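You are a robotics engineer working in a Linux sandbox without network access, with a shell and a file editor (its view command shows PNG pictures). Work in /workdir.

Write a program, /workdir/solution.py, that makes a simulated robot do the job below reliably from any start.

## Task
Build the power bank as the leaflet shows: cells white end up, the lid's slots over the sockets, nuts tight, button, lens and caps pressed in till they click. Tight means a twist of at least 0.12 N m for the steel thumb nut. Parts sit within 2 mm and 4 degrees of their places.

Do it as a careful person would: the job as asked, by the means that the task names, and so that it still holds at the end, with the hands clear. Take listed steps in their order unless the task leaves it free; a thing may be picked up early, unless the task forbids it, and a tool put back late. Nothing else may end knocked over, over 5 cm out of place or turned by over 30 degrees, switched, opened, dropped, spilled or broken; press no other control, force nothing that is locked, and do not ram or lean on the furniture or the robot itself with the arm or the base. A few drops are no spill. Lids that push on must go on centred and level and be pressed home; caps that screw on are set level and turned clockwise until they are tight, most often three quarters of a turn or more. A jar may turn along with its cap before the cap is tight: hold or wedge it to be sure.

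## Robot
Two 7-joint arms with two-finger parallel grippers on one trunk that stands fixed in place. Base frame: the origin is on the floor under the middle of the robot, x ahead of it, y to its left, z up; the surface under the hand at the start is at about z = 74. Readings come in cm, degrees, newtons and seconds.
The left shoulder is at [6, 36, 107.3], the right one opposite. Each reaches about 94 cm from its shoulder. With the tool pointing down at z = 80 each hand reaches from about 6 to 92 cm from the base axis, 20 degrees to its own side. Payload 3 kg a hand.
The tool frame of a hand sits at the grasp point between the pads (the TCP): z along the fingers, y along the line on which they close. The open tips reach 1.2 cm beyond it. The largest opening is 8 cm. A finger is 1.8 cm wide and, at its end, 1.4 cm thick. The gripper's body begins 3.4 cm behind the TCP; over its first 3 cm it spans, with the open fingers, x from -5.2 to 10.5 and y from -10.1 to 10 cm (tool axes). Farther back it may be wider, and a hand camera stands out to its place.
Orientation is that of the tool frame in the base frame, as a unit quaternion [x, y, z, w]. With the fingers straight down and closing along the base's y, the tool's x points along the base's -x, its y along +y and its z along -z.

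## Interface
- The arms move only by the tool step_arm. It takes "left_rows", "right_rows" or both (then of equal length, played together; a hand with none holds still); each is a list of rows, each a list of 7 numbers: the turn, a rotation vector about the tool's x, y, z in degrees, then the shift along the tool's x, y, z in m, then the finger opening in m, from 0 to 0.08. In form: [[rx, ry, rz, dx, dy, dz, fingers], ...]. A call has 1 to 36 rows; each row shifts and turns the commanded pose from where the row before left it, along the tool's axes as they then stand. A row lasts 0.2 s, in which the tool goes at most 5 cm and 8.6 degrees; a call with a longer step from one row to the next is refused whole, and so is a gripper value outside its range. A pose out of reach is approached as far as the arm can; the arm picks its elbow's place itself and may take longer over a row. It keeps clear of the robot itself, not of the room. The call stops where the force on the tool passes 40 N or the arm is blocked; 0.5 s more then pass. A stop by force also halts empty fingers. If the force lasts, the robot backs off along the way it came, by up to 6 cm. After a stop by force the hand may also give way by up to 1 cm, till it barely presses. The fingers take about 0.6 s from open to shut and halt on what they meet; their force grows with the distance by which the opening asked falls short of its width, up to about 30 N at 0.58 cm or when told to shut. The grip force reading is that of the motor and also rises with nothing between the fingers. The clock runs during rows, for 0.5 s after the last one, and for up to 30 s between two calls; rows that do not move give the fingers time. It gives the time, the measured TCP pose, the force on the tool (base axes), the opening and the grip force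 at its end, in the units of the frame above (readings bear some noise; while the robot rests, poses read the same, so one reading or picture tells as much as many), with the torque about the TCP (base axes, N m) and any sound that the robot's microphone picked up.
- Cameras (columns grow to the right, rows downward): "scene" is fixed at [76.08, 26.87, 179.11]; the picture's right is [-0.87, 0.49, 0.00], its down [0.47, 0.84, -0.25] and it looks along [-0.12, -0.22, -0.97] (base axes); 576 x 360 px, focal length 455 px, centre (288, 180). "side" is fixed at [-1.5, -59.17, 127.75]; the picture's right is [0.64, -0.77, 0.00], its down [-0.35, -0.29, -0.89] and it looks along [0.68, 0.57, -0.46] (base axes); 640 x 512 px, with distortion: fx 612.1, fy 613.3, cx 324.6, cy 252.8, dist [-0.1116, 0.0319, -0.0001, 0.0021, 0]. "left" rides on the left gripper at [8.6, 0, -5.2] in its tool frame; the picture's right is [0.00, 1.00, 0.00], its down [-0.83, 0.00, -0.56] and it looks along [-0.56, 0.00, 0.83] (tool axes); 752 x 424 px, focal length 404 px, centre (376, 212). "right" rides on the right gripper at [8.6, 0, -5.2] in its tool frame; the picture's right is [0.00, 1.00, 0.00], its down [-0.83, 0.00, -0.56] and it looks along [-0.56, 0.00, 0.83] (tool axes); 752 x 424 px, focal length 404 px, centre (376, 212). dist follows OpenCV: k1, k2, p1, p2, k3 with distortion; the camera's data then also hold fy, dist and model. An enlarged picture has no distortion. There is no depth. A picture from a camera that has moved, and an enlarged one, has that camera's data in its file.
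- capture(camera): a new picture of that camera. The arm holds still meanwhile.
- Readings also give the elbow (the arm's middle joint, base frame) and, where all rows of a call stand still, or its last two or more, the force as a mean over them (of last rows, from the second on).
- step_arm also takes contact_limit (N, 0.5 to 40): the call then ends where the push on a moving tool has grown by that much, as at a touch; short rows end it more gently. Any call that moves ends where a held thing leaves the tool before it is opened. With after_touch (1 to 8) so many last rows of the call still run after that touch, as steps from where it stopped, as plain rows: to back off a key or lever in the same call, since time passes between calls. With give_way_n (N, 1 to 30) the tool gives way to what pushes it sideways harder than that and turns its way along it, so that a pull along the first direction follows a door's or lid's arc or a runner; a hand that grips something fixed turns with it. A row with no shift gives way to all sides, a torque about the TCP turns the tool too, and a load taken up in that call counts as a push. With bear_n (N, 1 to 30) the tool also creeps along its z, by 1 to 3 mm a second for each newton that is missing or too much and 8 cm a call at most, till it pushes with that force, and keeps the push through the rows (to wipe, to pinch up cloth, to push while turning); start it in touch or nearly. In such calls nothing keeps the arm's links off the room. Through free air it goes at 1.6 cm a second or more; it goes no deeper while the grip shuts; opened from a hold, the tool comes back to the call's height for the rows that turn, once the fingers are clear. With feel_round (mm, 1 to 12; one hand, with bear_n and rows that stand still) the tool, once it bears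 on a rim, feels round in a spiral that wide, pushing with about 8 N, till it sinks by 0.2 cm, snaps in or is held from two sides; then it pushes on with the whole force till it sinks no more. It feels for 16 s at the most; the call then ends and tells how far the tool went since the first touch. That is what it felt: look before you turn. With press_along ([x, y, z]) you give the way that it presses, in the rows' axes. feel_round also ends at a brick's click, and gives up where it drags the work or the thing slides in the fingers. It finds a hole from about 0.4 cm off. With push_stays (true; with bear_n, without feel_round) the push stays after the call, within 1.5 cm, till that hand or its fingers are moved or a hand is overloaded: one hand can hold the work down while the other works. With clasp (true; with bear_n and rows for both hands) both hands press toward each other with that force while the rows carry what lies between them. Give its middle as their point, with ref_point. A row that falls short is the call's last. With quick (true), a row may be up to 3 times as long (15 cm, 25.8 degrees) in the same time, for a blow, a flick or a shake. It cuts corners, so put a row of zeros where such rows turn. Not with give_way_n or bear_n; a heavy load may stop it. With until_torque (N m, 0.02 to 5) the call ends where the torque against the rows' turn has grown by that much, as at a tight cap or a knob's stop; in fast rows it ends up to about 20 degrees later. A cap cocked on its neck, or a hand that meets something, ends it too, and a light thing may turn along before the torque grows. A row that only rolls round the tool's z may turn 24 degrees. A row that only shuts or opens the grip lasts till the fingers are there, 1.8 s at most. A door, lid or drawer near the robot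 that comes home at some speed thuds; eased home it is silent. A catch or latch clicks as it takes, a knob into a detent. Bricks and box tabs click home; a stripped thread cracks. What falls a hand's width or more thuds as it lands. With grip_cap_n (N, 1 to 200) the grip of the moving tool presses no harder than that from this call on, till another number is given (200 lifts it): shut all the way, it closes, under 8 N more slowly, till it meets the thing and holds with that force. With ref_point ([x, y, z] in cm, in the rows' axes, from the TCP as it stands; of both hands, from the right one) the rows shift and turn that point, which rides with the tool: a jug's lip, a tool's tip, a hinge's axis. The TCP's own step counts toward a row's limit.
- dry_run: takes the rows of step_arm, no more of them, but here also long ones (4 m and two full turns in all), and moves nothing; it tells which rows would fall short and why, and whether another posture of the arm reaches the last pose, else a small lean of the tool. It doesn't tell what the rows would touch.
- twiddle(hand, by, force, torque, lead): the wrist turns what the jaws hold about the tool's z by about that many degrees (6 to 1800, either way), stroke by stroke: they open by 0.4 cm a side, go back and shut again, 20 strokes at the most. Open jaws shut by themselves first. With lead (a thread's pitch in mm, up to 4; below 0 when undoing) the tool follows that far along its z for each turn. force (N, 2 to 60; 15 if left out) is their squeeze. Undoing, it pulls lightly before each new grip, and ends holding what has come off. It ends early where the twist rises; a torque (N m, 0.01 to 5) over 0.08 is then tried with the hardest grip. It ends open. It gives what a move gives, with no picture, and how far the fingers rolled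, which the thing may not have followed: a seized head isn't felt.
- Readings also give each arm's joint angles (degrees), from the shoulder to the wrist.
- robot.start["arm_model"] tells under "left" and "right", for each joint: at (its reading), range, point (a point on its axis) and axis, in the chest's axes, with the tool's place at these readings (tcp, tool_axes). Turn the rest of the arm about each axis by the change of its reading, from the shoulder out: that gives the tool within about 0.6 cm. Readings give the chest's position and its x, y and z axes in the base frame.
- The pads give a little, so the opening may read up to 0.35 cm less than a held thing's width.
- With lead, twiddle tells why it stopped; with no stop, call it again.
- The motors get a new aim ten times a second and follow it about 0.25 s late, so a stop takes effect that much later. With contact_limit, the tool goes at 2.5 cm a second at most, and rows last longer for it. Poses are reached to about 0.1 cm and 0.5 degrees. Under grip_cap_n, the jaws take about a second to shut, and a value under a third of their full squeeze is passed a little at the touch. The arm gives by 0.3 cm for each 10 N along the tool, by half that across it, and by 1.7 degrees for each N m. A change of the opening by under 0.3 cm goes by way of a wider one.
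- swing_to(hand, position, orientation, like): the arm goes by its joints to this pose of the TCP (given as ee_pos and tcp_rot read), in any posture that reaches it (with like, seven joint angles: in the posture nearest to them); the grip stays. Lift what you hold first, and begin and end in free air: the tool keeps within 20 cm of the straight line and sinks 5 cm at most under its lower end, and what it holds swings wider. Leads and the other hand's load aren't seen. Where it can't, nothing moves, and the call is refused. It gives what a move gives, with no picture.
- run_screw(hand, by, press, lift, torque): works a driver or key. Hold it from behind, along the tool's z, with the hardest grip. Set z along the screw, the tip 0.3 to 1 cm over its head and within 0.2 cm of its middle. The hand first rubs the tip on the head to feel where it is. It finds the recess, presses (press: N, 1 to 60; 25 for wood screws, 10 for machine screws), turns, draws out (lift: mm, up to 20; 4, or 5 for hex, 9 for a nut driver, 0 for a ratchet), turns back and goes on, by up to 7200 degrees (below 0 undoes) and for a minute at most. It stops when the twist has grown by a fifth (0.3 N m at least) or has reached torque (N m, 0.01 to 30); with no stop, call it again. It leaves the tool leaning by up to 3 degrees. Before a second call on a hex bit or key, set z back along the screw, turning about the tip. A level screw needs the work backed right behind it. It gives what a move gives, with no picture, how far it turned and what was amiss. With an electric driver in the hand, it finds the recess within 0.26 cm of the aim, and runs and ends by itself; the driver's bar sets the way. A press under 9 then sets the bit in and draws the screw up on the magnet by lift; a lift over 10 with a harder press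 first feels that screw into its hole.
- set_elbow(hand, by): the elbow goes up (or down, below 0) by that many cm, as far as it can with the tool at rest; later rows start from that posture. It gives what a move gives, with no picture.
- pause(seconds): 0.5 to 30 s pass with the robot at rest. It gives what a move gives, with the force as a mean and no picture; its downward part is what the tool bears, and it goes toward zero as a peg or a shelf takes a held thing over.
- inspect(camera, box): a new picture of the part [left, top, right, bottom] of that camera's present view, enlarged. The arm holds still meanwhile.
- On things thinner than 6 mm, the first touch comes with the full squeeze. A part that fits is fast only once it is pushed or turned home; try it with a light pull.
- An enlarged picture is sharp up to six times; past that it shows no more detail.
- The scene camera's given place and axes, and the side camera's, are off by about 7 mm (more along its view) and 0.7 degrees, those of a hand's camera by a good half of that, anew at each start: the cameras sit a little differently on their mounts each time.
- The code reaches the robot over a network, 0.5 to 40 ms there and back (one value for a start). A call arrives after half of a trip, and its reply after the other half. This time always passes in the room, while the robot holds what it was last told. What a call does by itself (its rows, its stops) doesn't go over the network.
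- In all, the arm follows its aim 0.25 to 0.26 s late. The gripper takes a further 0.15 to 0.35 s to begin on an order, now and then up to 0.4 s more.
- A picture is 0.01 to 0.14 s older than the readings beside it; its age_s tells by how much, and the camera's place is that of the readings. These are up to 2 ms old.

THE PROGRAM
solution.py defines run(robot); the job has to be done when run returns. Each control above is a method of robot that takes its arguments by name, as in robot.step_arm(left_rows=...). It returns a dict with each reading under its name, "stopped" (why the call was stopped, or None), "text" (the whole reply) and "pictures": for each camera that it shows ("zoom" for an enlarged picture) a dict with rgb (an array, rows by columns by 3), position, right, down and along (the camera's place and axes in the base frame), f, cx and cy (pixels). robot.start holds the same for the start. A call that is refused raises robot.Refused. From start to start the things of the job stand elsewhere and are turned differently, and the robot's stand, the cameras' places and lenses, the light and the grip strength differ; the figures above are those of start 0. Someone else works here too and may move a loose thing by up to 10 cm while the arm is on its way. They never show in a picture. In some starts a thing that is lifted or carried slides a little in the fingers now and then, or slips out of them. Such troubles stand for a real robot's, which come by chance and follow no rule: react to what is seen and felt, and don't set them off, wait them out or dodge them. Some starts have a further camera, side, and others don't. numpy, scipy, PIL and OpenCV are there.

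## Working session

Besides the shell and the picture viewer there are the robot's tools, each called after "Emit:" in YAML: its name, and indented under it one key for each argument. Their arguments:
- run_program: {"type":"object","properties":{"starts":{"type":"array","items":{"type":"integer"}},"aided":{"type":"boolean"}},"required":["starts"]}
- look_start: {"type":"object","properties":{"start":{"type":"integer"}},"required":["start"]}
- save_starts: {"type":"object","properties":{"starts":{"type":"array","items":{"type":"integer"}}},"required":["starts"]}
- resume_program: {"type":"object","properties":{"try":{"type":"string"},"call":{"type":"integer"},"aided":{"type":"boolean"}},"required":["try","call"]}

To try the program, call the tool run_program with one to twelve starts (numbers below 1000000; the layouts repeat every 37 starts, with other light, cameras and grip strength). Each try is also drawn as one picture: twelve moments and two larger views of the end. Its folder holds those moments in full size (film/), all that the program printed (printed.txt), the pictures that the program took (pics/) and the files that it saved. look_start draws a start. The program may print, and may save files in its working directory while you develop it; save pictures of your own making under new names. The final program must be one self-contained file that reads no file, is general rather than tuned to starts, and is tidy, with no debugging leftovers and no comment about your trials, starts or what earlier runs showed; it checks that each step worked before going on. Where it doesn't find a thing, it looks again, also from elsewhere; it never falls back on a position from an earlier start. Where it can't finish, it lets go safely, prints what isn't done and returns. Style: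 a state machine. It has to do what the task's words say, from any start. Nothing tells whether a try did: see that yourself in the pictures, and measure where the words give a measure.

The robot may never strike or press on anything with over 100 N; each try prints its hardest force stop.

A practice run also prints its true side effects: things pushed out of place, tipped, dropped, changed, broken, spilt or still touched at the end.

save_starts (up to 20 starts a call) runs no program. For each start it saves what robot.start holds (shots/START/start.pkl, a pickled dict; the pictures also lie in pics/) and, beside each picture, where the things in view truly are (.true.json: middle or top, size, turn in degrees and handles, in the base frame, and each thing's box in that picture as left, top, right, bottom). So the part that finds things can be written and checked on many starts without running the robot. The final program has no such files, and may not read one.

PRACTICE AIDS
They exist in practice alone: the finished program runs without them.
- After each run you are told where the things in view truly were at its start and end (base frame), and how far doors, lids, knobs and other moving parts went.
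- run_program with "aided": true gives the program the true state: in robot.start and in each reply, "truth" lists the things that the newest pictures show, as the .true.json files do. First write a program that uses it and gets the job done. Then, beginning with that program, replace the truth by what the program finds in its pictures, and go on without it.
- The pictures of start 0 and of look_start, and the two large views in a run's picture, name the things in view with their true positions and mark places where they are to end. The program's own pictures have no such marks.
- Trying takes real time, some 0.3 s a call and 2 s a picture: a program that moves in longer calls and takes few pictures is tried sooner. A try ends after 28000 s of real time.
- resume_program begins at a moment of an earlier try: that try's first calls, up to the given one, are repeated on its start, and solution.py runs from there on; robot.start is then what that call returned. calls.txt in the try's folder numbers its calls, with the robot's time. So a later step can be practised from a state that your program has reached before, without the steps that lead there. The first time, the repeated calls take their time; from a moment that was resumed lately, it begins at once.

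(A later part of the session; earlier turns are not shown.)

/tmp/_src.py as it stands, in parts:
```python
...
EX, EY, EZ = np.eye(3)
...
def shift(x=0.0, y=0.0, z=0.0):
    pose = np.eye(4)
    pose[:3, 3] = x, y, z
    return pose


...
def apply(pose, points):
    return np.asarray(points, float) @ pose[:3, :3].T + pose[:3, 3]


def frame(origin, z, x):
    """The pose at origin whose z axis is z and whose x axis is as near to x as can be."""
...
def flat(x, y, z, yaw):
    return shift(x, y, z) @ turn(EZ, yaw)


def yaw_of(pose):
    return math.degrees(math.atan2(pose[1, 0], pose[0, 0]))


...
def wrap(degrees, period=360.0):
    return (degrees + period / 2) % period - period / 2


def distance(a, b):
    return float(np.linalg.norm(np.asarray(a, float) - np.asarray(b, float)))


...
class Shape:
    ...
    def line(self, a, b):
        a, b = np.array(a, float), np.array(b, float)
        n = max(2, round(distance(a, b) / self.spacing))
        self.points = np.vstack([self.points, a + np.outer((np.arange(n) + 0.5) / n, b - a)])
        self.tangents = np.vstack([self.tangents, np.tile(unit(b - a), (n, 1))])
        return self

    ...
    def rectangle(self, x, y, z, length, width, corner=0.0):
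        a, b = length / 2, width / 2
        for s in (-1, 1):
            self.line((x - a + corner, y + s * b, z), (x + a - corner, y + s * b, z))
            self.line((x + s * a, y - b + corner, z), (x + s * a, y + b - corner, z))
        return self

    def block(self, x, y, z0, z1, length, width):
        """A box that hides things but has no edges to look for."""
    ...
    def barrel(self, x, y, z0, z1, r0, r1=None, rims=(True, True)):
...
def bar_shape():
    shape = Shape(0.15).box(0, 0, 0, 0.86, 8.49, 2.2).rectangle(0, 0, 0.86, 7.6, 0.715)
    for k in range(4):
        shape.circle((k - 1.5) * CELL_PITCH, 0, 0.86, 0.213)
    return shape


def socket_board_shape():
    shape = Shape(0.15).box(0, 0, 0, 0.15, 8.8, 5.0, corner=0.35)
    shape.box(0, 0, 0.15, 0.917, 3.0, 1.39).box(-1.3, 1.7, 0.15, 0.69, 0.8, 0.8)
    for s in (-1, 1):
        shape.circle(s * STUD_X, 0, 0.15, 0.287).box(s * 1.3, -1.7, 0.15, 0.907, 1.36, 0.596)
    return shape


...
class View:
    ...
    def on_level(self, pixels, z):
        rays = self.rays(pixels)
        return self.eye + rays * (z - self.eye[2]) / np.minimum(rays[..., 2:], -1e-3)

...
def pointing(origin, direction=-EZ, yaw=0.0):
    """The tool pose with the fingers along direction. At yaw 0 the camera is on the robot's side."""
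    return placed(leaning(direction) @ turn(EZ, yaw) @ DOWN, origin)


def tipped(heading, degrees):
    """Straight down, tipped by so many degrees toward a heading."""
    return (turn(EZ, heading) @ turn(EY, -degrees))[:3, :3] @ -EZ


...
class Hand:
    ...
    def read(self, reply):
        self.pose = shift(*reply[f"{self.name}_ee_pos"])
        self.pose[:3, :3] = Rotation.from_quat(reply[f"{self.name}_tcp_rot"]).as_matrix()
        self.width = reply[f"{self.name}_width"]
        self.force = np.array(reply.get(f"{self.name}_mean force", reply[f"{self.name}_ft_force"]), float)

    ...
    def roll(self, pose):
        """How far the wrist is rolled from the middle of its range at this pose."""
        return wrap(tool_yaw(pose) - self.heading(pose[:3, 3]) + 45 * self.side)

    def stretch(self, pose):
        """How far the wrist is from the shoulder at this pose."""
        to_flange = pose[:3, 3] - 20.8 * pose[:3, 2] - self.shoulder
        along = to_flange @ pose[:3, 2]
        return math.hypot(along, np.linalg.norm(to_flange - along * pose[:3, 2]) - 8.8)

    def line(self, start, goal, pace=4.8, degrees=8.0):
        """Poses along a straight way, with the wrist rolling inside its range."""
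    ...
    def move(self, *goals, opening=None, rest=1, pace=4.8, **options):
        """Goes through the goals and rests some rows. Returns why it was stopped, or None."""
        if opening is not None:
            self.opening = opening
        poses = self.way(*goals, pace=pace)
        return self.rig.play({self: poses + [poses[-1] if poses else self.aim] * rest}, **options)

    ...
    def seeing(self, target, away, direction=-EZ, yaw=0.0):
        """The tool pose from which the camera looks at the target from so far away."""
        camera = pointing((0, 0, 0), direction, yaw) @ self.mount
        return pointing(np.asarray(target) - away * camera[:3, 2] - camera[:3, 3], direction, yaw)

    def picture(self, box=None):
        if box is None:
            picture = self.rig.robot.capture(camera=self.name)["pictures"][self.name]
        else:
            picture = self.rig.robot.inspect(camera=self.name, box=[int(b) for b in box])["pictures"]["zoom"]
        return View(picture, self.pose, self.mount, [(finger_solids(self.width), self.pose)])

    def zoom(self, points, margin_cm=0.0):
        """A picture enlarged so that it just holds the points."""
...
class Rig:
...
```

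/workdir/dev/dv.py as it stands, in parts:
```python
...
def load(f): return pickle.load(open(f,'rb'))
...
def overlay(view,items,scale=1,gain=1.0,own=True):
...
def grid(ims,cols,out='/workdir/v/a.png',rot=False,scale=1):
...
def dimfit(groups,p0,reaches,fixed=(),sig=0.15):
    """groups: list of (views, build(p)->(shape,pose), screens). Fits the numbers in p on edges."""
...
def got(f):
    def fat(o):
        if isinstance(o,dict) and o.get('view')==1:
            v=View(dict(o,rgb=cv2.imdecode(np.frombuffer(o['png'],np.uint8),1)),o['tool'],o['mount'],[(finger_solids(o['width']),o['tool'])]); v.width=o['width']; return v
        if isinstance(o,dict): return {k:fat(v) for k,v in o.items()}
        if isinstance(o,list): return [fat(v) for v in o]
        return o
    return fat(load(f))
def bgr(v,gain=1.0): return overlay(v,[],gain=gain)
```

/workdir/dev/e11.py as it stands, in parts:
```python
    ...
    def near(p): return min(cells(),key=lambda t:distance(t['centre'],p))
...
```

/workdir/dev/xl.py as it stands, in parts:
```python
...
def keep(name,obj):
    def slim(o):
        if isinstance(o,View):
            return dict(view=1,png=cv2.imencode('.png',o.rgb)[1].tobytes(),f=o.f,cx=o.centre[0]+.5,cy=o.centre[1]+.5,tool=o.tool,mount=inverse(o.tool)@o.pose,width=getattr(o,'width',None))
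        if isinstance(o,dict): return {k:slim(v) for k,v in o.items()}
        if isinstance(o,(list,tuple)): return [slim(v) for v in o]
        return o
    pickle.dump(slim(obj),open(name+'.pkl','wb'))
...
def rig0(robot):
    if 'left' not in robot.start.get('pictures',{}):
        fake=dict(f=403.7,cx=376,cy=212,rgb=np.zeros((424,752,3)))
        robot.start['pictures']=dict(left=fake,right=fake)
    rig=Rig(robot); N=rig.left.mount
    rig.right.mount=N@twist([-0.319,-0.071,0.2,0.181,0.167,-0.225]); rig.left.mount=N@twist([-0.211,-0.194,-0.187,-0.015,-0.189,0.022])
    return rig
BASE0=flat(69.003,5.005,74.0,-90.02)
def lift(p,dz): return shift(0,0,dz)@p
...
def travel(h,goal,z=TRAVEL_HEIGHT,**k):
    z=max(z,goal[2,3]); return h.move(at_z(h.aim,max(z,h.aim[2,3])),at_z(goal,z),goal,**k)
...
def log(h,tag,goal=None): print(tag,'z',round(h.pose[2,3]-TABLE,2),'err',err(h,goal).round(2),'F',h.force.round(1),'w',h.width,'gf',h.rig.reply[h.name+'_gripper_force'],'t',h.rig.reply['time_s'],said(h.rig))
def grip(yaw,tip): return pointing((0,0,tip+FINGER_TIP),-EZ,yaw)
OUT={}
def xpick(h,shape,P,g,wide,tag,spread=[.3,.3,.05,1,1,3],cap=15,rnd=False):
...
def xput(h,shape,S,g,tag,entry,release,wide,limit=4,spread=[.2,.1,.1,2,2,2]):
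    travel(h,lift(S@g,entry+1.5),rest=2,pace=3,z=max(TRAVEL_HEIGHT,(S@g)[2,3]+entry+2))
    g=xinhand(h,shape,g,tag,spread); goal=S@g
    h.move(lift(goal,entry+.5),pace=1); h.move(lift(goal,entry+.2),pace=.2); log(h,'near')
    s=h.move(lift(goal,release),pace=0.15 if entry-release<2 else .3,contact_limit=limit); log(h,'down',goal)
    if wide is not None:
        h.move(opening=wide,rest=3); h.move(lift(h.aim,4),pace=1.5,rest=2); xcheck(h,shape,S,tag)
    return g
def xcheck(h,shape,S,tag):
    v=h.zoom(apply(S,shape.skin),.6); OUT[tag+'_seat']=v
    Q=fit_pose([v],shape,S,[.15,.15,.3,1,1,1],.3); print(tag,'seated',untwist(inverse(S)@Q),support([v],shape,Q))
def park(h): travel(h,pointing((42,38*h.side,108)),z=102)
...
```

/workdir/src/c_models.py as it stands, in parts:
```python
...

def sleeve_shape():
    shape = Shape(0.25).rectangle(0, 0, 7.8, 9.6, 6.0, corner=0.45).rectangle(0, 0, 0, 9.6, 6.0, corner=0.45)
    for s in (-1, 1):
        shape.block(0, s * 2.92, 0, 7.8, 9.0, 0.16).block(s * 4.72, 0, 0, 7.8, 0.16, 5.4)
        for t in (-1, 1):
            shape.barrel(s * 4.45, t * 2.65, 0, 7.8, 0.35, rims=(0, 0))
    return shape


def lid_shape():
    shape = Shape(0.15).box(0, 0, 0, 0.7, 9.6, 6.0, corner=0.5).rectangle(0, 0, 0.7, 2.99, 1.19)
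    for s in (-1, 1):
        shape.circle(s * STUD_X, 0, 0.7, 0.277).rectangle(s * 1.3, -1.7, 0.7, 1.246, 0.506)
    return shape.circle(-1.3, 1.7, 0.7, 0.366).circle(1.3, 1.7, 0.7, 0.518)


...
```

View /workdir/v/a.png

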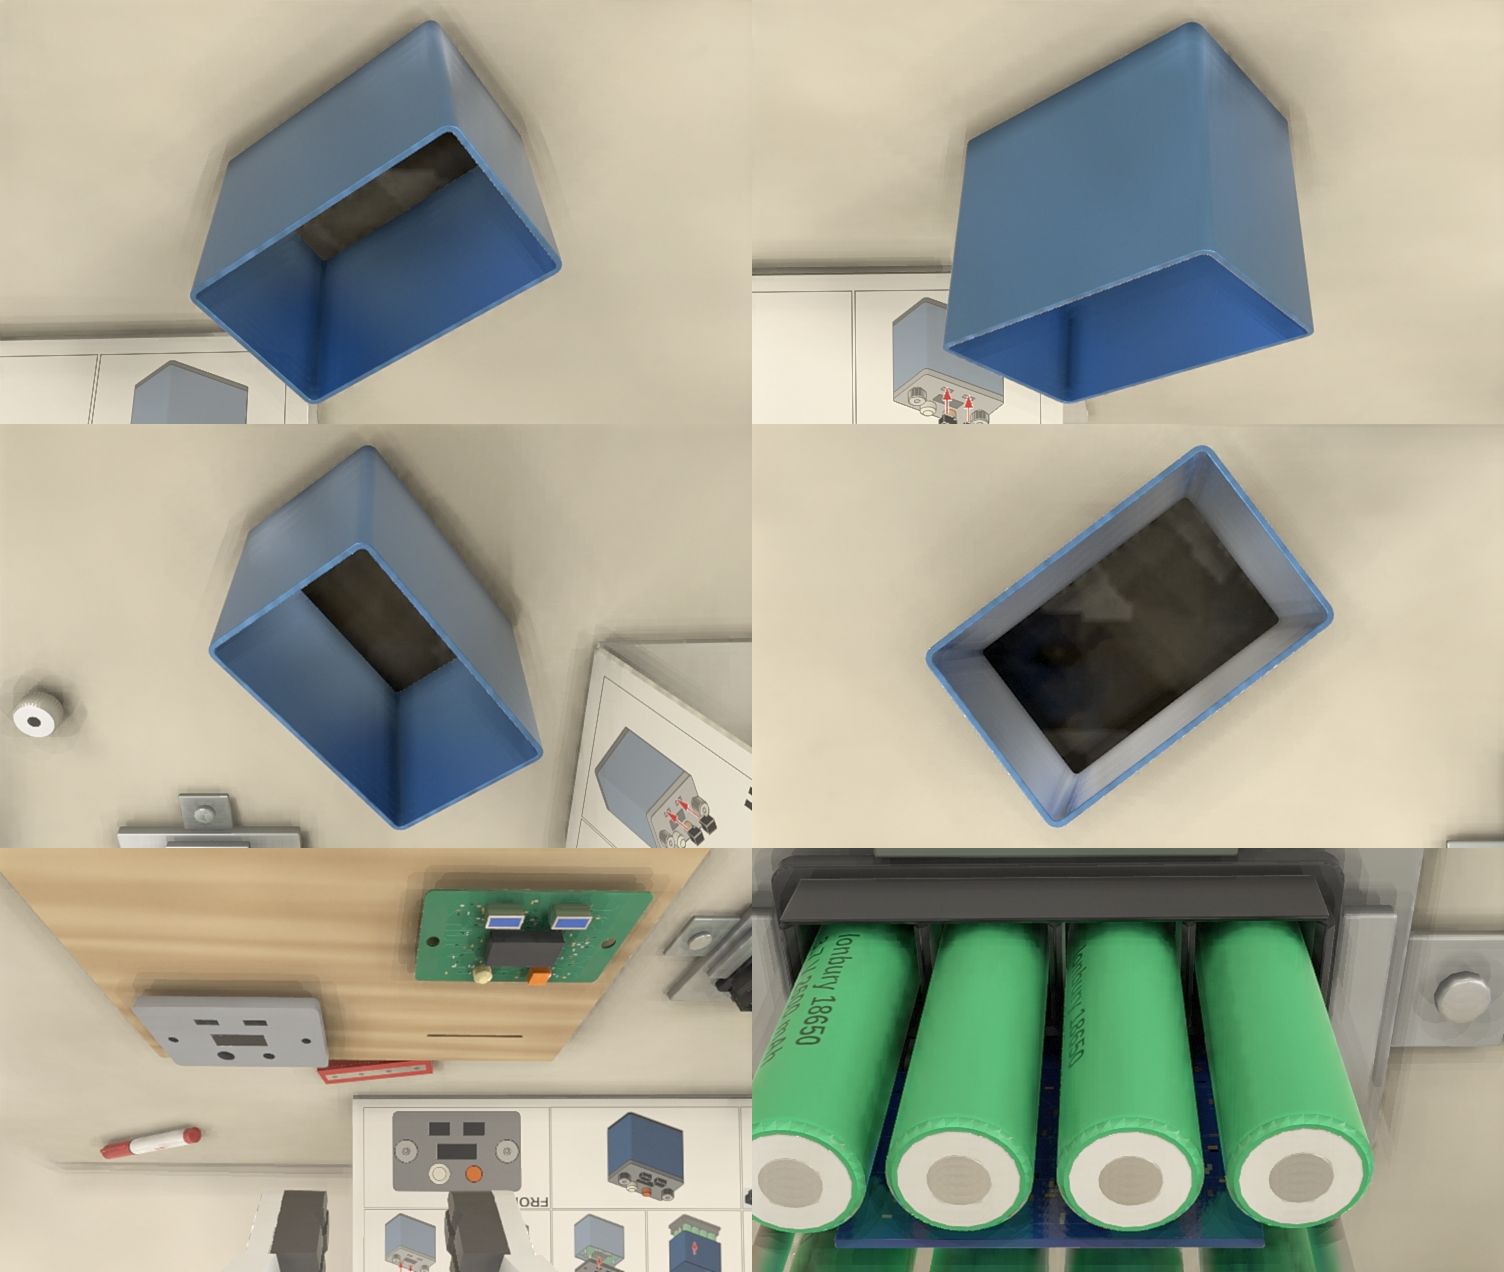

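```bash
cd /workdir; cat > dev/t12.py <<'E'
exec(open('/workdir/dev/dv.py').read())
o=got('/workdir/runs/020_start0/out.pkl')
vs=[o[f'sl{k}'] for k in range(4)]
def build(p):
    s=Shape(0.25); L,W,H,w,r=p['L'],p['W'],p['H'],p['w'],p['r']
    def rect(z,L,W,c,n1,n2):
        a,b=L/2,W/2
        for sg in(-1,1):
            for A,B,n in (((-4.2,sg*b,z),(4.2,sg*b,z),n1),((sg*a,-2.4,z),(sg*a,2.4,z),n2)): s.line(A,B)
    rect(H,L,W,0,0,0); rect(0,L,W,0,0,0); rect(H,L-2*w,W-2*w,0,0,0); rect(0,L-2*w,W-2*w,0,0,0)
    for sg in(-1,1):
        s.block(0,sg*(W/2-w/2),0,H,L-2*r,w).block(sg*(L/2-w/2),0,0,H,w,W-2*r)
        for t in(-1,1):
            s.barrels.append((sg*(L/2-r),t*(W/2-r),0,7.8,r,r))
    return s,flat(p['x'],p['y'],74,p['yaw'])
p=dimfit([(vs,build,[])],dict(x=77.5,y=24.6,yaw=-53,L=9.6,W=6,H=7.8,w=.15,r=.35),[.3,.2,.12,.08,.05,.04,.04],fixed=('r',))
grid([overlay(v,[build(p)],1,1.4) for v in vs],2)
E
python3 dev/t12.py
```

```text
median px [0.21, 0.58, 0.55, 0.42]
{'x': 77.497, 'y': 24.577, 'yaw': -53.069, 'L': 9.56, 'W': 5.97, 'H': 7.728, 'w': 0.185}
```

View /workdir/v/a.png

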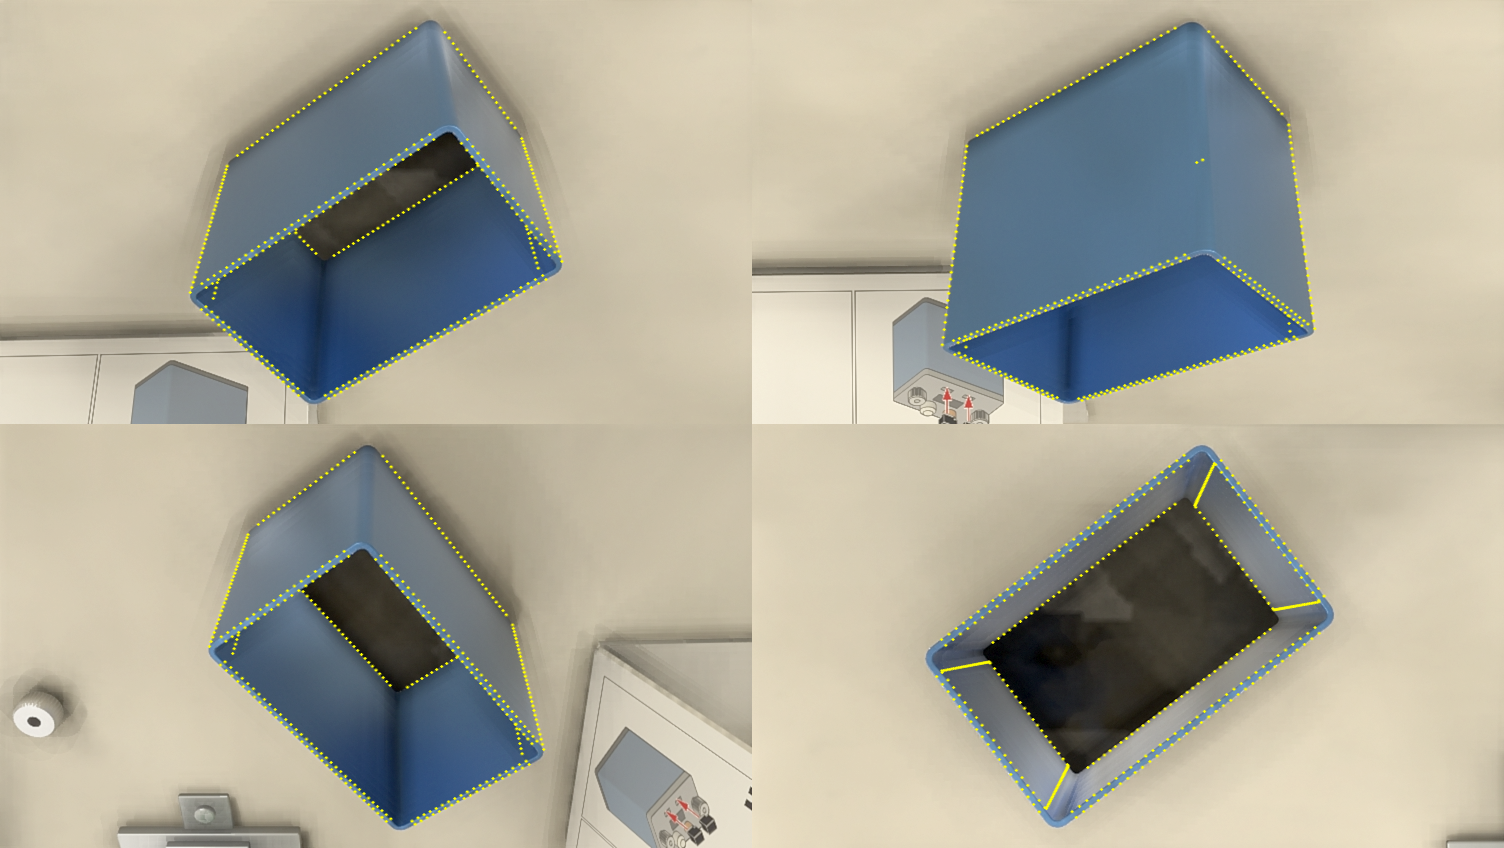

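```bash
cd /workdir; python3 - <<'E'
import re
s=open('src/c_models.py').read()
a=s.index('def sleeve_shape'); b=s.index('def lid_shape')
s=s[:a]+'''def sleeve_shape():
    shape = Shape(0.25)
    for z in (0, 7.73):
        shape.rectangle(0, 0, z, 9.57, 5.97, corner=0.55).rectangle(0, 0, z, 9.2, 5.6, corner=0.4)
    for s in (-1, 1):
        shape.block(0, s * 2.892, 0, 7.73, 9.1, 0.185).block(s * 4.692, 0, 0, 7.73, 0.185, 5.5)
        for t in (-1, 1):
            shape.barrel(s * 4.435, t * 2.635, 0, 7.73, 0.35, rims=(0, 0))
    return shape


'''+s[b:]
open('src/c_models.py','w').write(s)
E
cat > dev/t11.py <<'E'
exec(open('/workdir/dev/dv.py').read())
o=got('/workdir/runs/020_start0/out.pkl'); v=o['bar']
print(v.on_level(np.array([[555,211],[420,212],[330,212],[165,210]]),75.4))
B=flat(81.7,-18.2,74,103); print(apply(B,[[4.2,1.1,0],[-4.2,1.1,0]]))
E
python3 dev/t11.py
```

```text
[[ 78.757  -5.876  75.4  ]
 [ 79.025 -15.087  75.4  ]
 [ 79.117 -21.291  75.4  ]
 [ 79.018 -32.607  75.4  ]]
[[ 79.683 -14.355  74.   ]
 [ 81.573 -22.54   74.   ]]
```

```bash
cd /workdir; cat > dev/e13.py <<'E'
def run(robot):
    rig=rig0(robot); h=rig.right
    bar=bar_shape(); S=BASE0@flat(0,-1.65,7.03,180)
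    g=xpick(h,bar,flat(81.7,-18.2,74,103),shift(-1.8,0,0)@grip(0,.16),2.7,'b1')
    g=xput(h,bar,S,g,'b1',1.0,.75,None)
    h.move(lift(h.aim,-.2),pace=.1,contact_limit=3); log(h,'more',S@g)
    h.move(opening=2.7,rest=3); h.move(lift(h.aim,4),pace=1.5,rest=2); xcheck(h,bar,S,'b1')
    sb=socket_board_shape(); S=BASE0@shift(0,0,7.89)
    g=xpick(h,sb,flat(67.49,-12,76.167,-90),grip(180,-.45),5.8,'sb')
    g=xput(h,sb,S,g,'sb',2.4,.55,5.6)
    park(h); h=rig.left
    sl=sleeve_shape(); S=BASE0@shift(0,0,.92)
    g=xpick(h,sl,flat(77.497,24.577,74,-53.07),grip(0,7.73-2.2),7.2,'sl',cap=25)
    g=xput(h,sl,S,g,'sl',7.3,5,None,limit=4)
    OUT['sl_mid']=h.picture()
    keep('out',OUT)
E
dev/mk dev/e13.py
```

```text
709 solution.py
```

Emit:
resume_program:
  try: "runs/020_start0"
  call: 181
  aided: true

```text
start 0: the program ran to its end; ended at 347 s after 42 calls; force stops 0; side effects: pb sleeve is still touched; picture: runs/021_start0/film.png
truly, at the start (base frame, cm): lithium cell middle [56.5, 39.7, 77.2], turned 61.0 degrees; lithium cell middle [51.1, 18.5, 77.6], turned -53.0 degrees; lithium cell middle [50.4, 14.1, 77.6], turned -6.0 degrees; lithium cell middle [49.6, 9.8, 77.6], turned 41.0 degrees; lithium cell middle [69.9, 34.7, 77.2], turned 99.0 degrees; lithium cell middle [69.1, 23.9, 77.2], turned -16.0 degrees; lithium cell middle [55.1, 13.3, 77.6], turned -178.0 degrees; lithium cell middle [58.2, 2.9, 77.2], turned -129.0 degrees; upright charging board middle [76.2, -12.0, 77.4], turned -90.0 degrees; contact bar middle [60.7, -37.9, 74.4], turned 8.0 degrees; contact bar middle [81.7, -18.2, 74.4], turned 103.0 degrees; socket board middle [67.5, -12.0, 76.7], turned -90.0 degrees; aluminium sleeve middle [77.5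, 24.6, 77.9], turned -53.0 degrees; power bank lid middle [74.5, -26.0, 76.5], turned -90.0 degrees; steel thumb nut middle [62.9, 18.7, 74.6], turned 131.0 degrees; steel thumb nut middle [39.2, -23.0, 74.6], turned -148.0 degrees
truly, at the end (base frame, cm): lithium cell middle [70.7, 4.0, 78.3], turned 56.0 degrees; lithium cell middle [67.4, 1.9, 78.3], turned -53.0 degrees; lithium cell middle [67.4, 6.1, 78.3], turned -6.0 degrees; lithium cell middle [67.4, 4.0, 78.3], turned 41.0 degrees; lithium cell middle [70.6, 8.1, 78.3], turned 99.0 degrees; lithium cell middle [70.7, 1.9, 78.3], turned -14.0 degrees; lithium cell middle [67.3, 8.2, 78.3], turned -177.0 degrees; upright charging board middle [69.0, 5.0, 78.1], turned -90.0 degrees; contact bar middle [70.7, 5.0, 81.4], turned 90.0 degrees; contact bar middle [85.7, -25.8, 74.4], turned 104.0 degrees; socket board middle [67.0, -11.9, 76.7], turned -89.0 degrees; aluminium sleeve middle [69.0, 5.0, 83.8], turned -90.0 degrees; power bank lid middle [74.5, -26.0, 76.5], turned -90.0 degrees; steel thumb nut middle [62.9, 18.7, 74.6], turned 131.0 degrees; steel thumb nut middle [39.2, -23.0, 74.6], turned -148.0 degrees; power button middle [54.2, -14.0, 74.7], turned -79.0 degrees
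b1 found [ 0.011 -0.001  0.     0.005 -0.058  0.118] 0.01626269381828423
at z 1.84 err [0. 0. 0. 0. 0. 0.] F [0.7 0.4 0.1] w 2.75 gf 0.0 t 286.7 stopped in row 2 (right hand): TOUCH
shut z 1.85 err [0.   0.   0.01 0.   0.   0.  ] F [ 0.1 -0.   0.1] w 0.0 gf 16.9 t 288.6 
b1 in hand [-0.116  0.02  -0.002  0.522  1.271 -0.234] 0.349324350635975
near z 10.12 err [ 0.1   0.17  0.07 -0.48 -0.16 -0.18] F [-0.7 -0.8 -0.4] w 0.0 gf 17.2 t 297.1 
down z 9.68 err [ 0.07  0.19  0.83 -0.48 -0.16 -0.18] F [ 0.5 -1.   0.6] w 0.0 gf 17.3 t 298.4 
more z 9.41 err [-0.05  0.1   0.56 -0.48 -0.16 -0.18] F [ 0.  -0.2  0.4] w 0.0 gf 17.0 t 299.6 
b1 seated [ 0.112  0.018  0.124 -0.044  0.159 -0.173] 0.19902015676293994
sb found [-0.014 -0.008  0.002  0.15  -0.105 -0.127] 0.8921818065306063
at z 3.0 err [ 0.02  0.15  0.08  0.02  0.07 -0.04] F [-0.4  0.3  0.3] w 5.81 gf 0.0 t 307.8 
shut z 2.99 err [ 0.02  0.16  0.07  0.02  0.07 -0.04] F [ 0.1 -0.1 -0.2] w 4.9 gf 13.9 t 309.4 
sb in hand [-0.046  0.019 -0.009 -0.595 -0.526  1.641] 0.23314617742056948
near z 11.13 err [-0.05 -0.12 -0.19  0.26  0.03  0.24] F [ 0.4 -0.2  0.3] w 0.0 gf 14.1 t 318.2 
down z 9.13 err [-0.01 -0.1   0.41  0.26  0.03  0.24] F [-0.2  0.7  0.7] w 0.0 gf 14.9 t 321.8 
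sb seated [ 0.118  0.089  0.342 -0.181 -1.058  0.018] 0.3293123691763563
sl found [ 0.023 -0.008 -0.006  0.048 -0.074  0.011] 0.8062031420461379
at z 6.79 err [-0.    0.    0.07  0.03  0.08  0.24] F [ 0.1 -0.7  0.7] w 7.22 gf 0.0 t 336.1 
shut z 6.84 err [-0.    0.    0.12  0.03  0.08  0.24] F [-0.2 -0.1 -0. ] w 5.97 gf 23.7 t 337.4 
sl in hand [ 0.01  -0.002  0.03   0.059 -0.149 -0.065] 0.781476756477502
near z 15.33 err [ 0.03  0.03  0.09 -0.3  -0.03  0.04] F [ 0.   1.  -0.8] w 5.97 gf 24.2 t 344.8 
down z 12.77 err [-0.02 -0.    5.03 -0.3  -0.03  0.04] F [ 0.5 -0.9 -0.7] w 5.97 gf 24.0 t 347.3
```

```bash
cd /workdir; cat > dev/t11.py <<'E'
exec(open('/workdir/dev/dv.py').read())
o=got('/workdir/runs/021_start0/out.pkl'); print(o.keys())
grid([bgr(o[k],1.4) for k in ('b1_pre','sb_pre','sl_pre','sl_mid')],2)
E
python3 dev/t11.py; sed -n '181,230p' runs/021_start0/calls.txt | tr '\n' ';'; python3 -c "
import json;d=json.load(open('/workdir/shots/0/pics/000_scene.true.json'));print(str(d)[:900])"
```

```text
dict_keys(['b1_pre', 'b1_in', 'b1_inpose', 'b1_seat', 'sb_pre', 'sb_in', 'sb_inpose', 'sb_seat', 'sl_pre', 'sl_in', 'sl_inpose', 'sl_mid'])
181 278.9 s step_arm;182 284.2 s step_arm;183 284.2 s inspect;184 285.7 s step_arm;185 286.7 s step_arm;186 288.6 s step_arm;187 289.7 s step_arm;188 294.8 s step_arm;189 294.8 s inspect;190 296.0 s step_arm;191 297.1 s step_arm;192 298.4 s step_arm;193 299.6 s step_arm;194 301.1 s step_arm;195 302.6 s step_arm;196 302.6 s inspect;197 305.4 s step_arm;198 305.4 s inspect;199 306.7 s step_arm;200 307.8 s step_arm;201 309.4 s step_arm;202 310.5 s step_arm;203 312.4 s step_arm;204 312.4 s inspect;205 317.1 s step_arm;206 318.2 s step_arm;207 321.8 s step_arm;208 323.5 s step_arm;209 325.0 s step_arm;210 325.0 s inspect;211 329.4 s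 step_arm;212 333.6 s step_arm;213 333.6 s inspect;214 335.0 s step_arm;215 336.1 s step_arm;216 337.4 s step_arm;217 338.6 s step_arm;218 342.5 s step_arm;219 342.5 s inspect;220 343.6 s step_arm;221 344.8 s step_arm;222 347.3 s step_arm;223 347.3 s capture;{'time_s': 0.0, 'things': [{'name': 'lithium cell', 'centre': [56.5, 39.7, 77.2], 'size': [1.8, 1.8, 6.5], 'yaw': 61.0, 'tilt': 0, 'foot_top_z': [74.0, 80.5], 'box': [386, 300, 401, 309]}, {'name': 'lithium cell', 'centre': [51.1, 18.5, 77.6], 'size': [1.8, 1.8, 6.5], 'yaw': -53.0, 'tilt': 0, 'foot_top_z': [74.4, 80.9], 'box': [359, 201, 371, 213]}, {'name': 'lithium cell', 'centre': [50.4, 14.1, 77.6], 'size': [1.8, 1.8, 6.5], 'yaw': -6.0, 'tilt': 0, 'foot_top_z': [74.4, 80.9], 'box': [353, 183, 364, 196]}, {'name': 'lithium cell', 'centre': [49.6, 9.8, 77.6], 'size': [1.8, 1.8, 6.5], 'yaw': 41.0, 'tilt': 0, 'foot_top_z': [74.4, 80.9], 'box': [346, 165, 357, 178]}, {'name': 'lithium cell', 'centre': [69.9, 34.7, 77.2], 'size': [1.8, 1.8, 6.5], 'yaw': 99.0, 'tilt': 0, 'foot_top_z': [74.0, 80.5], 'box': [323, 310, 334, 320]}, {'name': 'lithium cell', 'centre': [69.1, 23.9, 77.2], 'size': 
```

View /workdir/v/a.png

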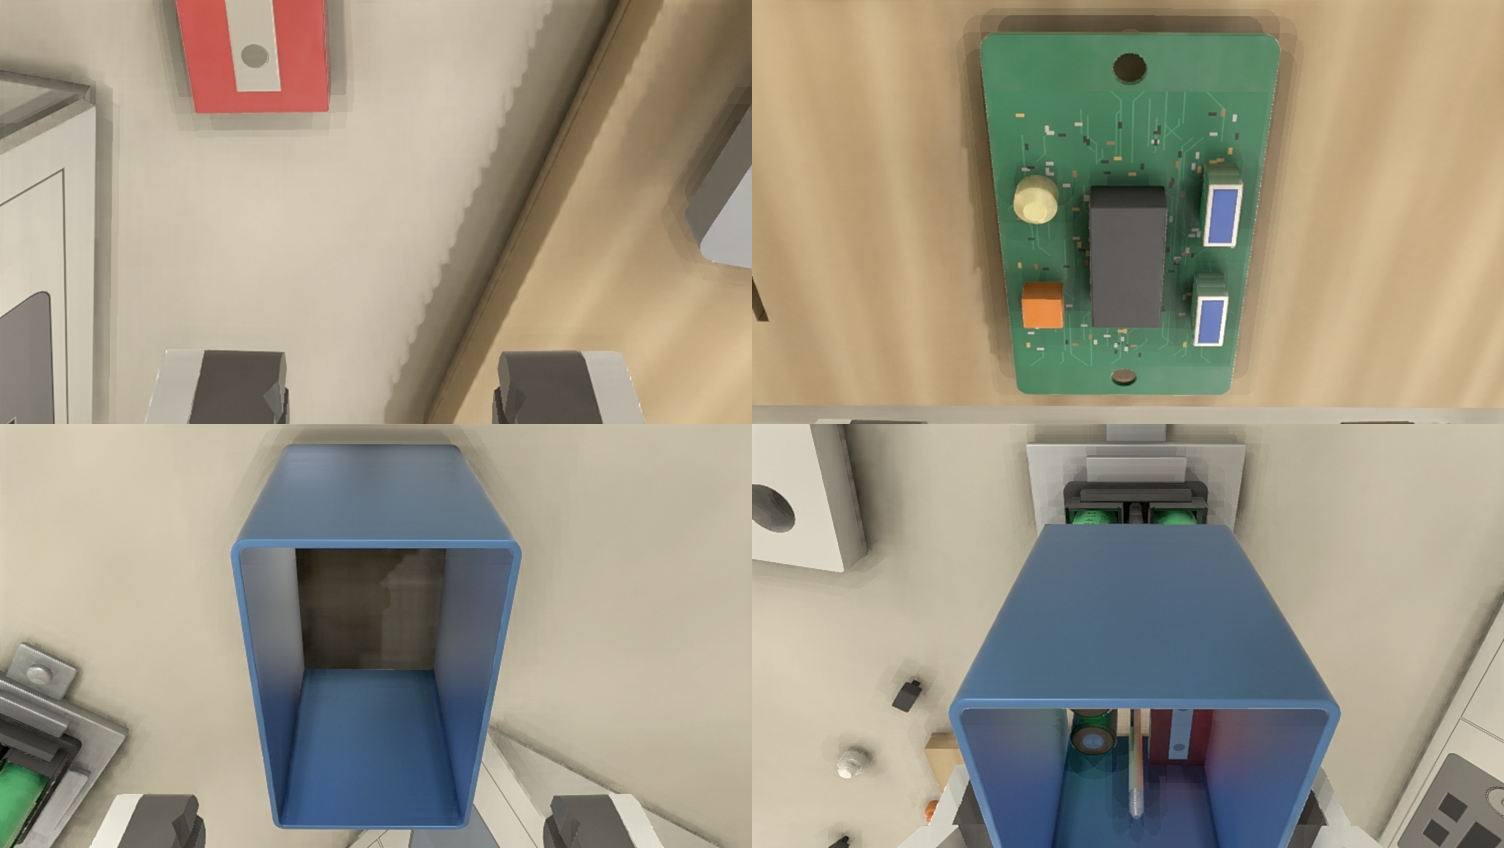

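```bash
cd /workdir; cat > dev/e14.py <<'E'
def run(robot):
    rig=rig0(robot); h=rig.right; l=rig.left
    P=frame((55,-2,100),EY,-EZ)
    print(h.roll(P), h.stretch(P))
    P=pointing((55,-2,100),EY,90); print(P.round(2))
    h.move(pointing((55,-14,104),EY,90),P,opening=2,rest=2); log(h,'show')
    c=apply(P,(0,0,-1))
    box=[apply(P,(x,y,z)) for x in(-1,1) for y in (-3.5,3.5) for z in(-3.5,1.3)]
    for k,(d,yaw,away) in enumerate(((tipped(90,34.3),-90,24),(tipped(-90,20),-90,20),(tipped(-90,0),-40,22))):
        travel(l,l.seeing(c,away,d,yaw),rest=2,z=112); log(l,'l'); OUT[f'f{k}']=l.zoom(box,.2); OUT[f'all{k}']=l.picture()
    OUT['tool']=h.pose; OUT['w']=h.width
    keep('out',OUT)
E
dev/mk dev/e14.py; cat > /tmp/c.py <<'E'
exec(open('/workdir/dev/dv.py').read())
P=pointing((55,-2,100),EY,90); print(P.round(2))
class R: 
    start=load('/workdir/shots/0/start.pkl')
rig=Rig(R); l=rig.left
c=apply(P,(0,0,-1))
for d,yaw,away in ((tipped(90,34.3),-90,24),(tipped(-90,20),-90,20),(tipped(-90,0),-40,22),(tipped(-90,34.3),90,24)):
    T=l.seeing(c,away,d,yaw); print(T[:3,3],(T@l.mount)[:3,2:].T.round(2),l.roll(T),l.stretch(T))
E
python3 /tmp/c.py
```

```text
705 solution.py
[[ -0.  -1.   0.  55.]
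 [ -0.   0.   1.  -2.]
 [ -1.   0.  -0. 100.]
 [  0.   0.   0.   1.]]
[ 55.004  -7.215 114.8  ] [[ -0.     0.    -1.  ]
 [ 55.    -3.03 124.  ]] -3.5921919215438436 71.28076933654702
[ 55.003   3.313 109.721] [[ -0.    -0.81  -0.58]
 [ 55.    13.23 111.69]] -11.295418552271059 50.88765997469864
[ 52.143  -0.598 112.947] [[  0.43  -0.36  -0.83]
 [ 45.52   4.96 118.19]] 43.41956811693649 56.647164483302156
[ 54.996   1.215 114.8  ] [[  0.    -0.    -1.  ]
 [ 55.    -2.97 124.  ]] 170.37333025822954 50.792999037868924
```

```bash
cd /workdir; sed -i 's/((tipped(90,34.3),-90,24),(tipped(-90,20),-90,20),(tipped(-90,0),-40,22))/((tipped(-90,34.3),90+30,26),(tipped(-90,20),-90,20),(tipped(-90,0),-40,22))/' dev/e14.py; dev/mk dev/e14.py
```

```text
705 solution.py
```

Emit:
run_program:
  starts: [0]
  aided: true

```text
start 0: the program ran to its end; ended at 25 s after 11 calls; force stops 0; side effects: none; picture: runs/022_start0/film.png
truly, at the start (base frame, cm): lithium cell middle [56.5, 39.7, 77.2], turned 61.0 degrees; lithium cell middle [51.1, 18.5, 77.6], turned -53.0 degrees; lithium cell middle [50.4, 14.1, 77.6], turned -6.0 degrees; lithium cell middle [49.6, 9.8, 77.6], turned 41.0 degrees; lithium cell middle [69.9, 34.7, 77.2], turned 99.0 degrees; lithium cell middle [69.1, 23.9, 77.2], turned -16.0 degrees; lithium cell middle [55.1, 13.3, 77.6], turned -178.0 degrees; lithium cell middle [58.2, 2.9, 77.2], turned -129.0 degrees; upright charging board middle [76.2, -12.0, 77.4], turned -90.0 degrees; contact bar middle [60.7, -37.9, 74.4], turned 8.0 degrees; contact bar middle [81.7, -18.2, 74.4], turned 103.0 degrees; socket board middle [67.5, -12.0, 76.7], turned -90.0 degrees; aluminium sleeve middle [77.5, 24.6, 77.9], turned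 -53.0 degrees; power bank lid middle [74.5, -26.0, 76.5], turned -90.0 degrees; steel thumb nut middle [62.9, 18.7, 74.6], turned 131.0 degrees; steel thumb nut middle [39.2, -23.0, 74.6], turned -148.0 degrees
truly, at the end (base frame, cm): lithium cell middle [56.5, 39.7, 77.2], turned 61.0 degrees; lithium cell middle [51.1, 18.5, 77.6], turned -53.0 degrees; lithium cell middle [50.4, 14.1, 77.6], turned -6.0 degrees; lithium cell middle [49.6, 9.8, 77.6], turned 41.0 degrees; lithium cell middle [69.9, 34.7, 77.2], turned 99.0 degrees; lithium cell middle [69.1, 23.9, 77.2], turned -16.0 degrees; lithium cell middle [55.1, 13.3, 77.6], turned -178.0 degrees; lithium cell middle [58.2, 2.9, 77.2], turned -129.0 degrees; upright charging board middle [76.2, -12.0, 77.4], turned -90.0 degrees; contact bar middle [60.7, -37.9, 74.4], turned 8.0 degrees; contact bar middle [81.7, -18.2, 74.4], turned 103.0 degrees; socket board middle [67.5, -12.0, 76.7], turned -90.0 degrees; aluminium sleeve middle [77.5, 24.6, 77.9], turned -53.0 degrees; power bank lid middle [74.5, -26.0, 76.5], turned -90.0 degrees; steel thumb nut middle [62.9, 18.7, 74.6], turned 131.0 degrees; steel thumb nut middle [39.2, -23.0, 74.6], turned -148.0 degrees
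10.244087446458622 42.825834184370514
[[ -0.  -1.   0.  55.]
 [ -0.   0.   1.  -2.]
 [ -1.   0.  -0. 100.]
 [  0.   0.   0.   1.]]
show z 25.89 err [-0.03  0.   -0.11 -0.11 -0.11  0.  ] F [ 0.   0.7 -0.2] w 1.98 gf 0.0 t 6.2 
l z 42.27 err [ 0.05  0.02  0.01  0.06 -0.02 -0.15] F [ 0.3 -0.1  0.1] w 8.03 gf 0.0 t 16.3 
l z 35.8 err [ 0.09 -0.03  0.04 -0.03 -0.07 -0.4 ] F [ 0.1 -0.2 -0.2] w 8.03 gf 0.2 t 21.9 
l z 39.0 err [-0.01 -0.1   0.1  -0.01 -0.36  0.01] F [ 0.  -0.1  0.2] w 8.03 gf 0.1 t 25.0
```

```bash
cd /workdir; cat > dev/t11.py <<'E'
exec(open('/workdir/dev/dv.py').read())
o=got('/workdir/runs/022_start0/out.pkl'); print(o.keys())
T=o['tool']
s=Shape(.1)
for z in (1.2,0,-1,-2,-3): s.line((-.87,-3.5,z),(-.87,3.5,z))
for y in (1,2,3,4): s.line((-.87,y,-3.4),(-.87,y,1.2))
grid([overlay(o['f0'],[(s,T)],1,1.4)]+[bgr(o[k],1.4) for k in ('f1','f2','all0','all1','all2')],2)
E
python3 dev/t11.py
```

```text
dict_keys(['f0', 'all0', 'f1', 'all1', 'f2', 'all2', 'tool', 'w'])
```

View /workdir/v/a.png

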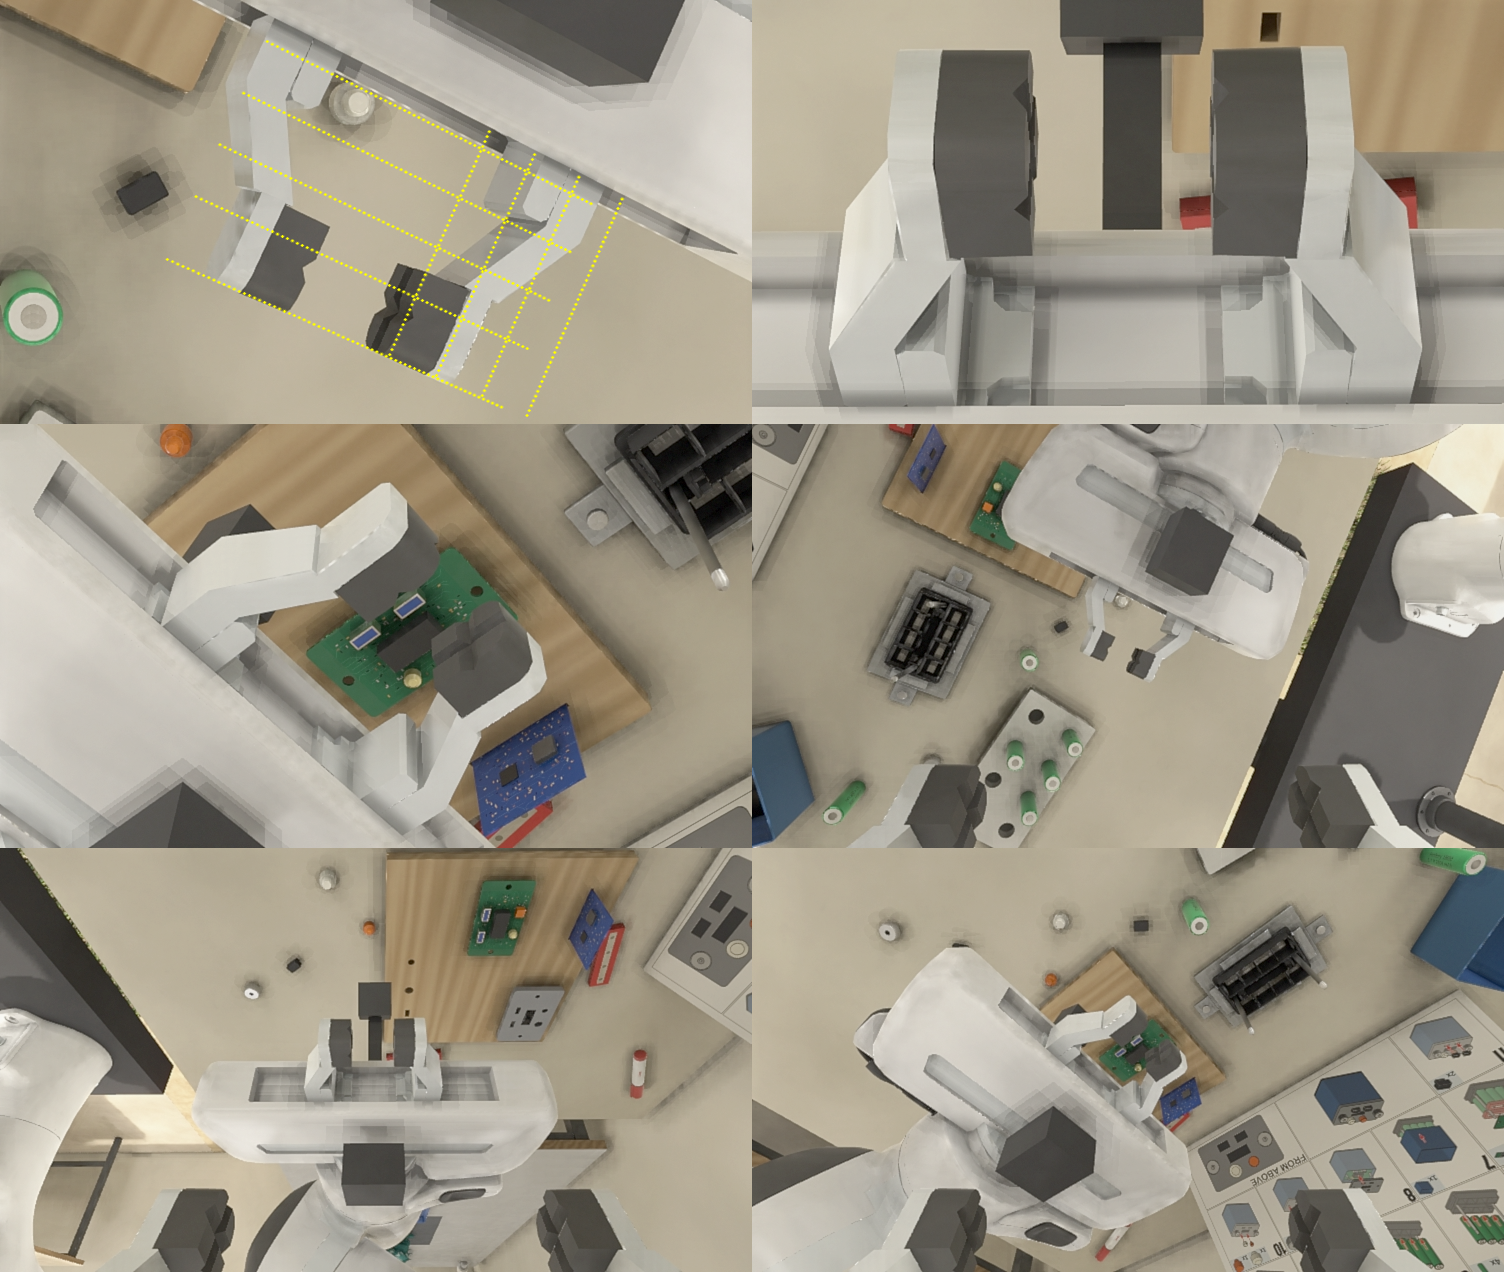

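```bash
cd /workdir; cat >> dev/xl.py <<'E'
def truthof(rig,name,near):
    t=[t for t in rig.reply.get('truth',[]) if name in t['name']] if isinstance(rig.reply.get('truth'),list) else [t for t in rig.reply['truth']['things'] if name in t['name']]
    return min(t,key=lambda t:distance(t['centre'][:2],near[:2]))
def xget(h,name,shape,P,g,wide,tag,**k):
    for attempt in range(4):
        travel(h,lift(P@g,5),opening=wide,rest=2)
        try:
            t=truthof(h.rig,name,P[:3,3])
            if distance(t['centre'][:2],P[:2,3])>.25: print('moved',t); P=flat(*t['centre'][:2],P[2,3],yaw_of(P)+wrap(t['yaw']-yaw_of(P),180))
        except Exception as e: print('no truth',e)
        G=xpick(h,shape,P,g,wide,tag,**k); w=h.width
        s=h.move(lift(h.aim,3),pace=2,rest=3); log(h,'lifted')
        if h.width>.5*w and w>.05: return G
    raise RuntimeError('lost')
E
cat > dev/e13.py <<'E'
def run(robot):
    rig=rig0(robot); h=rig.right
    bar=bar_shape(); S=BASE0@flat(0,-1.65,7.03,180)
    g=xget(h,'bar',bar,flat(81.7,-18.2,74,103),shift(-2.5,0,0)@grip(0,.16),2.6,'b1',cap=30)
    g=xput(h,bar,S,g,'b1',1.0,.75,None)
    h.move(lift(h.aim,-.2),pace=.1,contact_limit=3); log(h,'more',S@g)
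    h.move(opening=2.7,rest=3); h.move(lift(h.aim,4),pace=1.5,rest=2); xcheck(h,bar,S,'b1')
    sb=socket_board_shape(); S=BASE0@shift(0,0,7.89)
    g=xget(h,'socket',sb,flat(67.49,-12,76.167,-90),grip(180,-.72),5.8,'sb',cap=20)
    g=xput(h,sb,S,g,'sb',2.4,.85,5.6)
    park(h); h=rig.left
    sl=sleeve_shape(); S=BASE0@shift(0,0,.92)
    g=xget(h,'sleeve',sl,flat(77.497,24.577,74,-53.07),grip(0,7.73-2.2),7.2,'sl',cap=25)
    g=xput(h,sl,S,g,'sl',7.3,5,None,limit=4)
    OUT['sl_mid']=h.picture()
    h.move(lift(S@g,-.3),pace=.4,contact_limit=5); log(h,'home',S@g)
    keep('out',OUT)
E
dev/mk dev/e13.py
```

```text
724 solution.py
```

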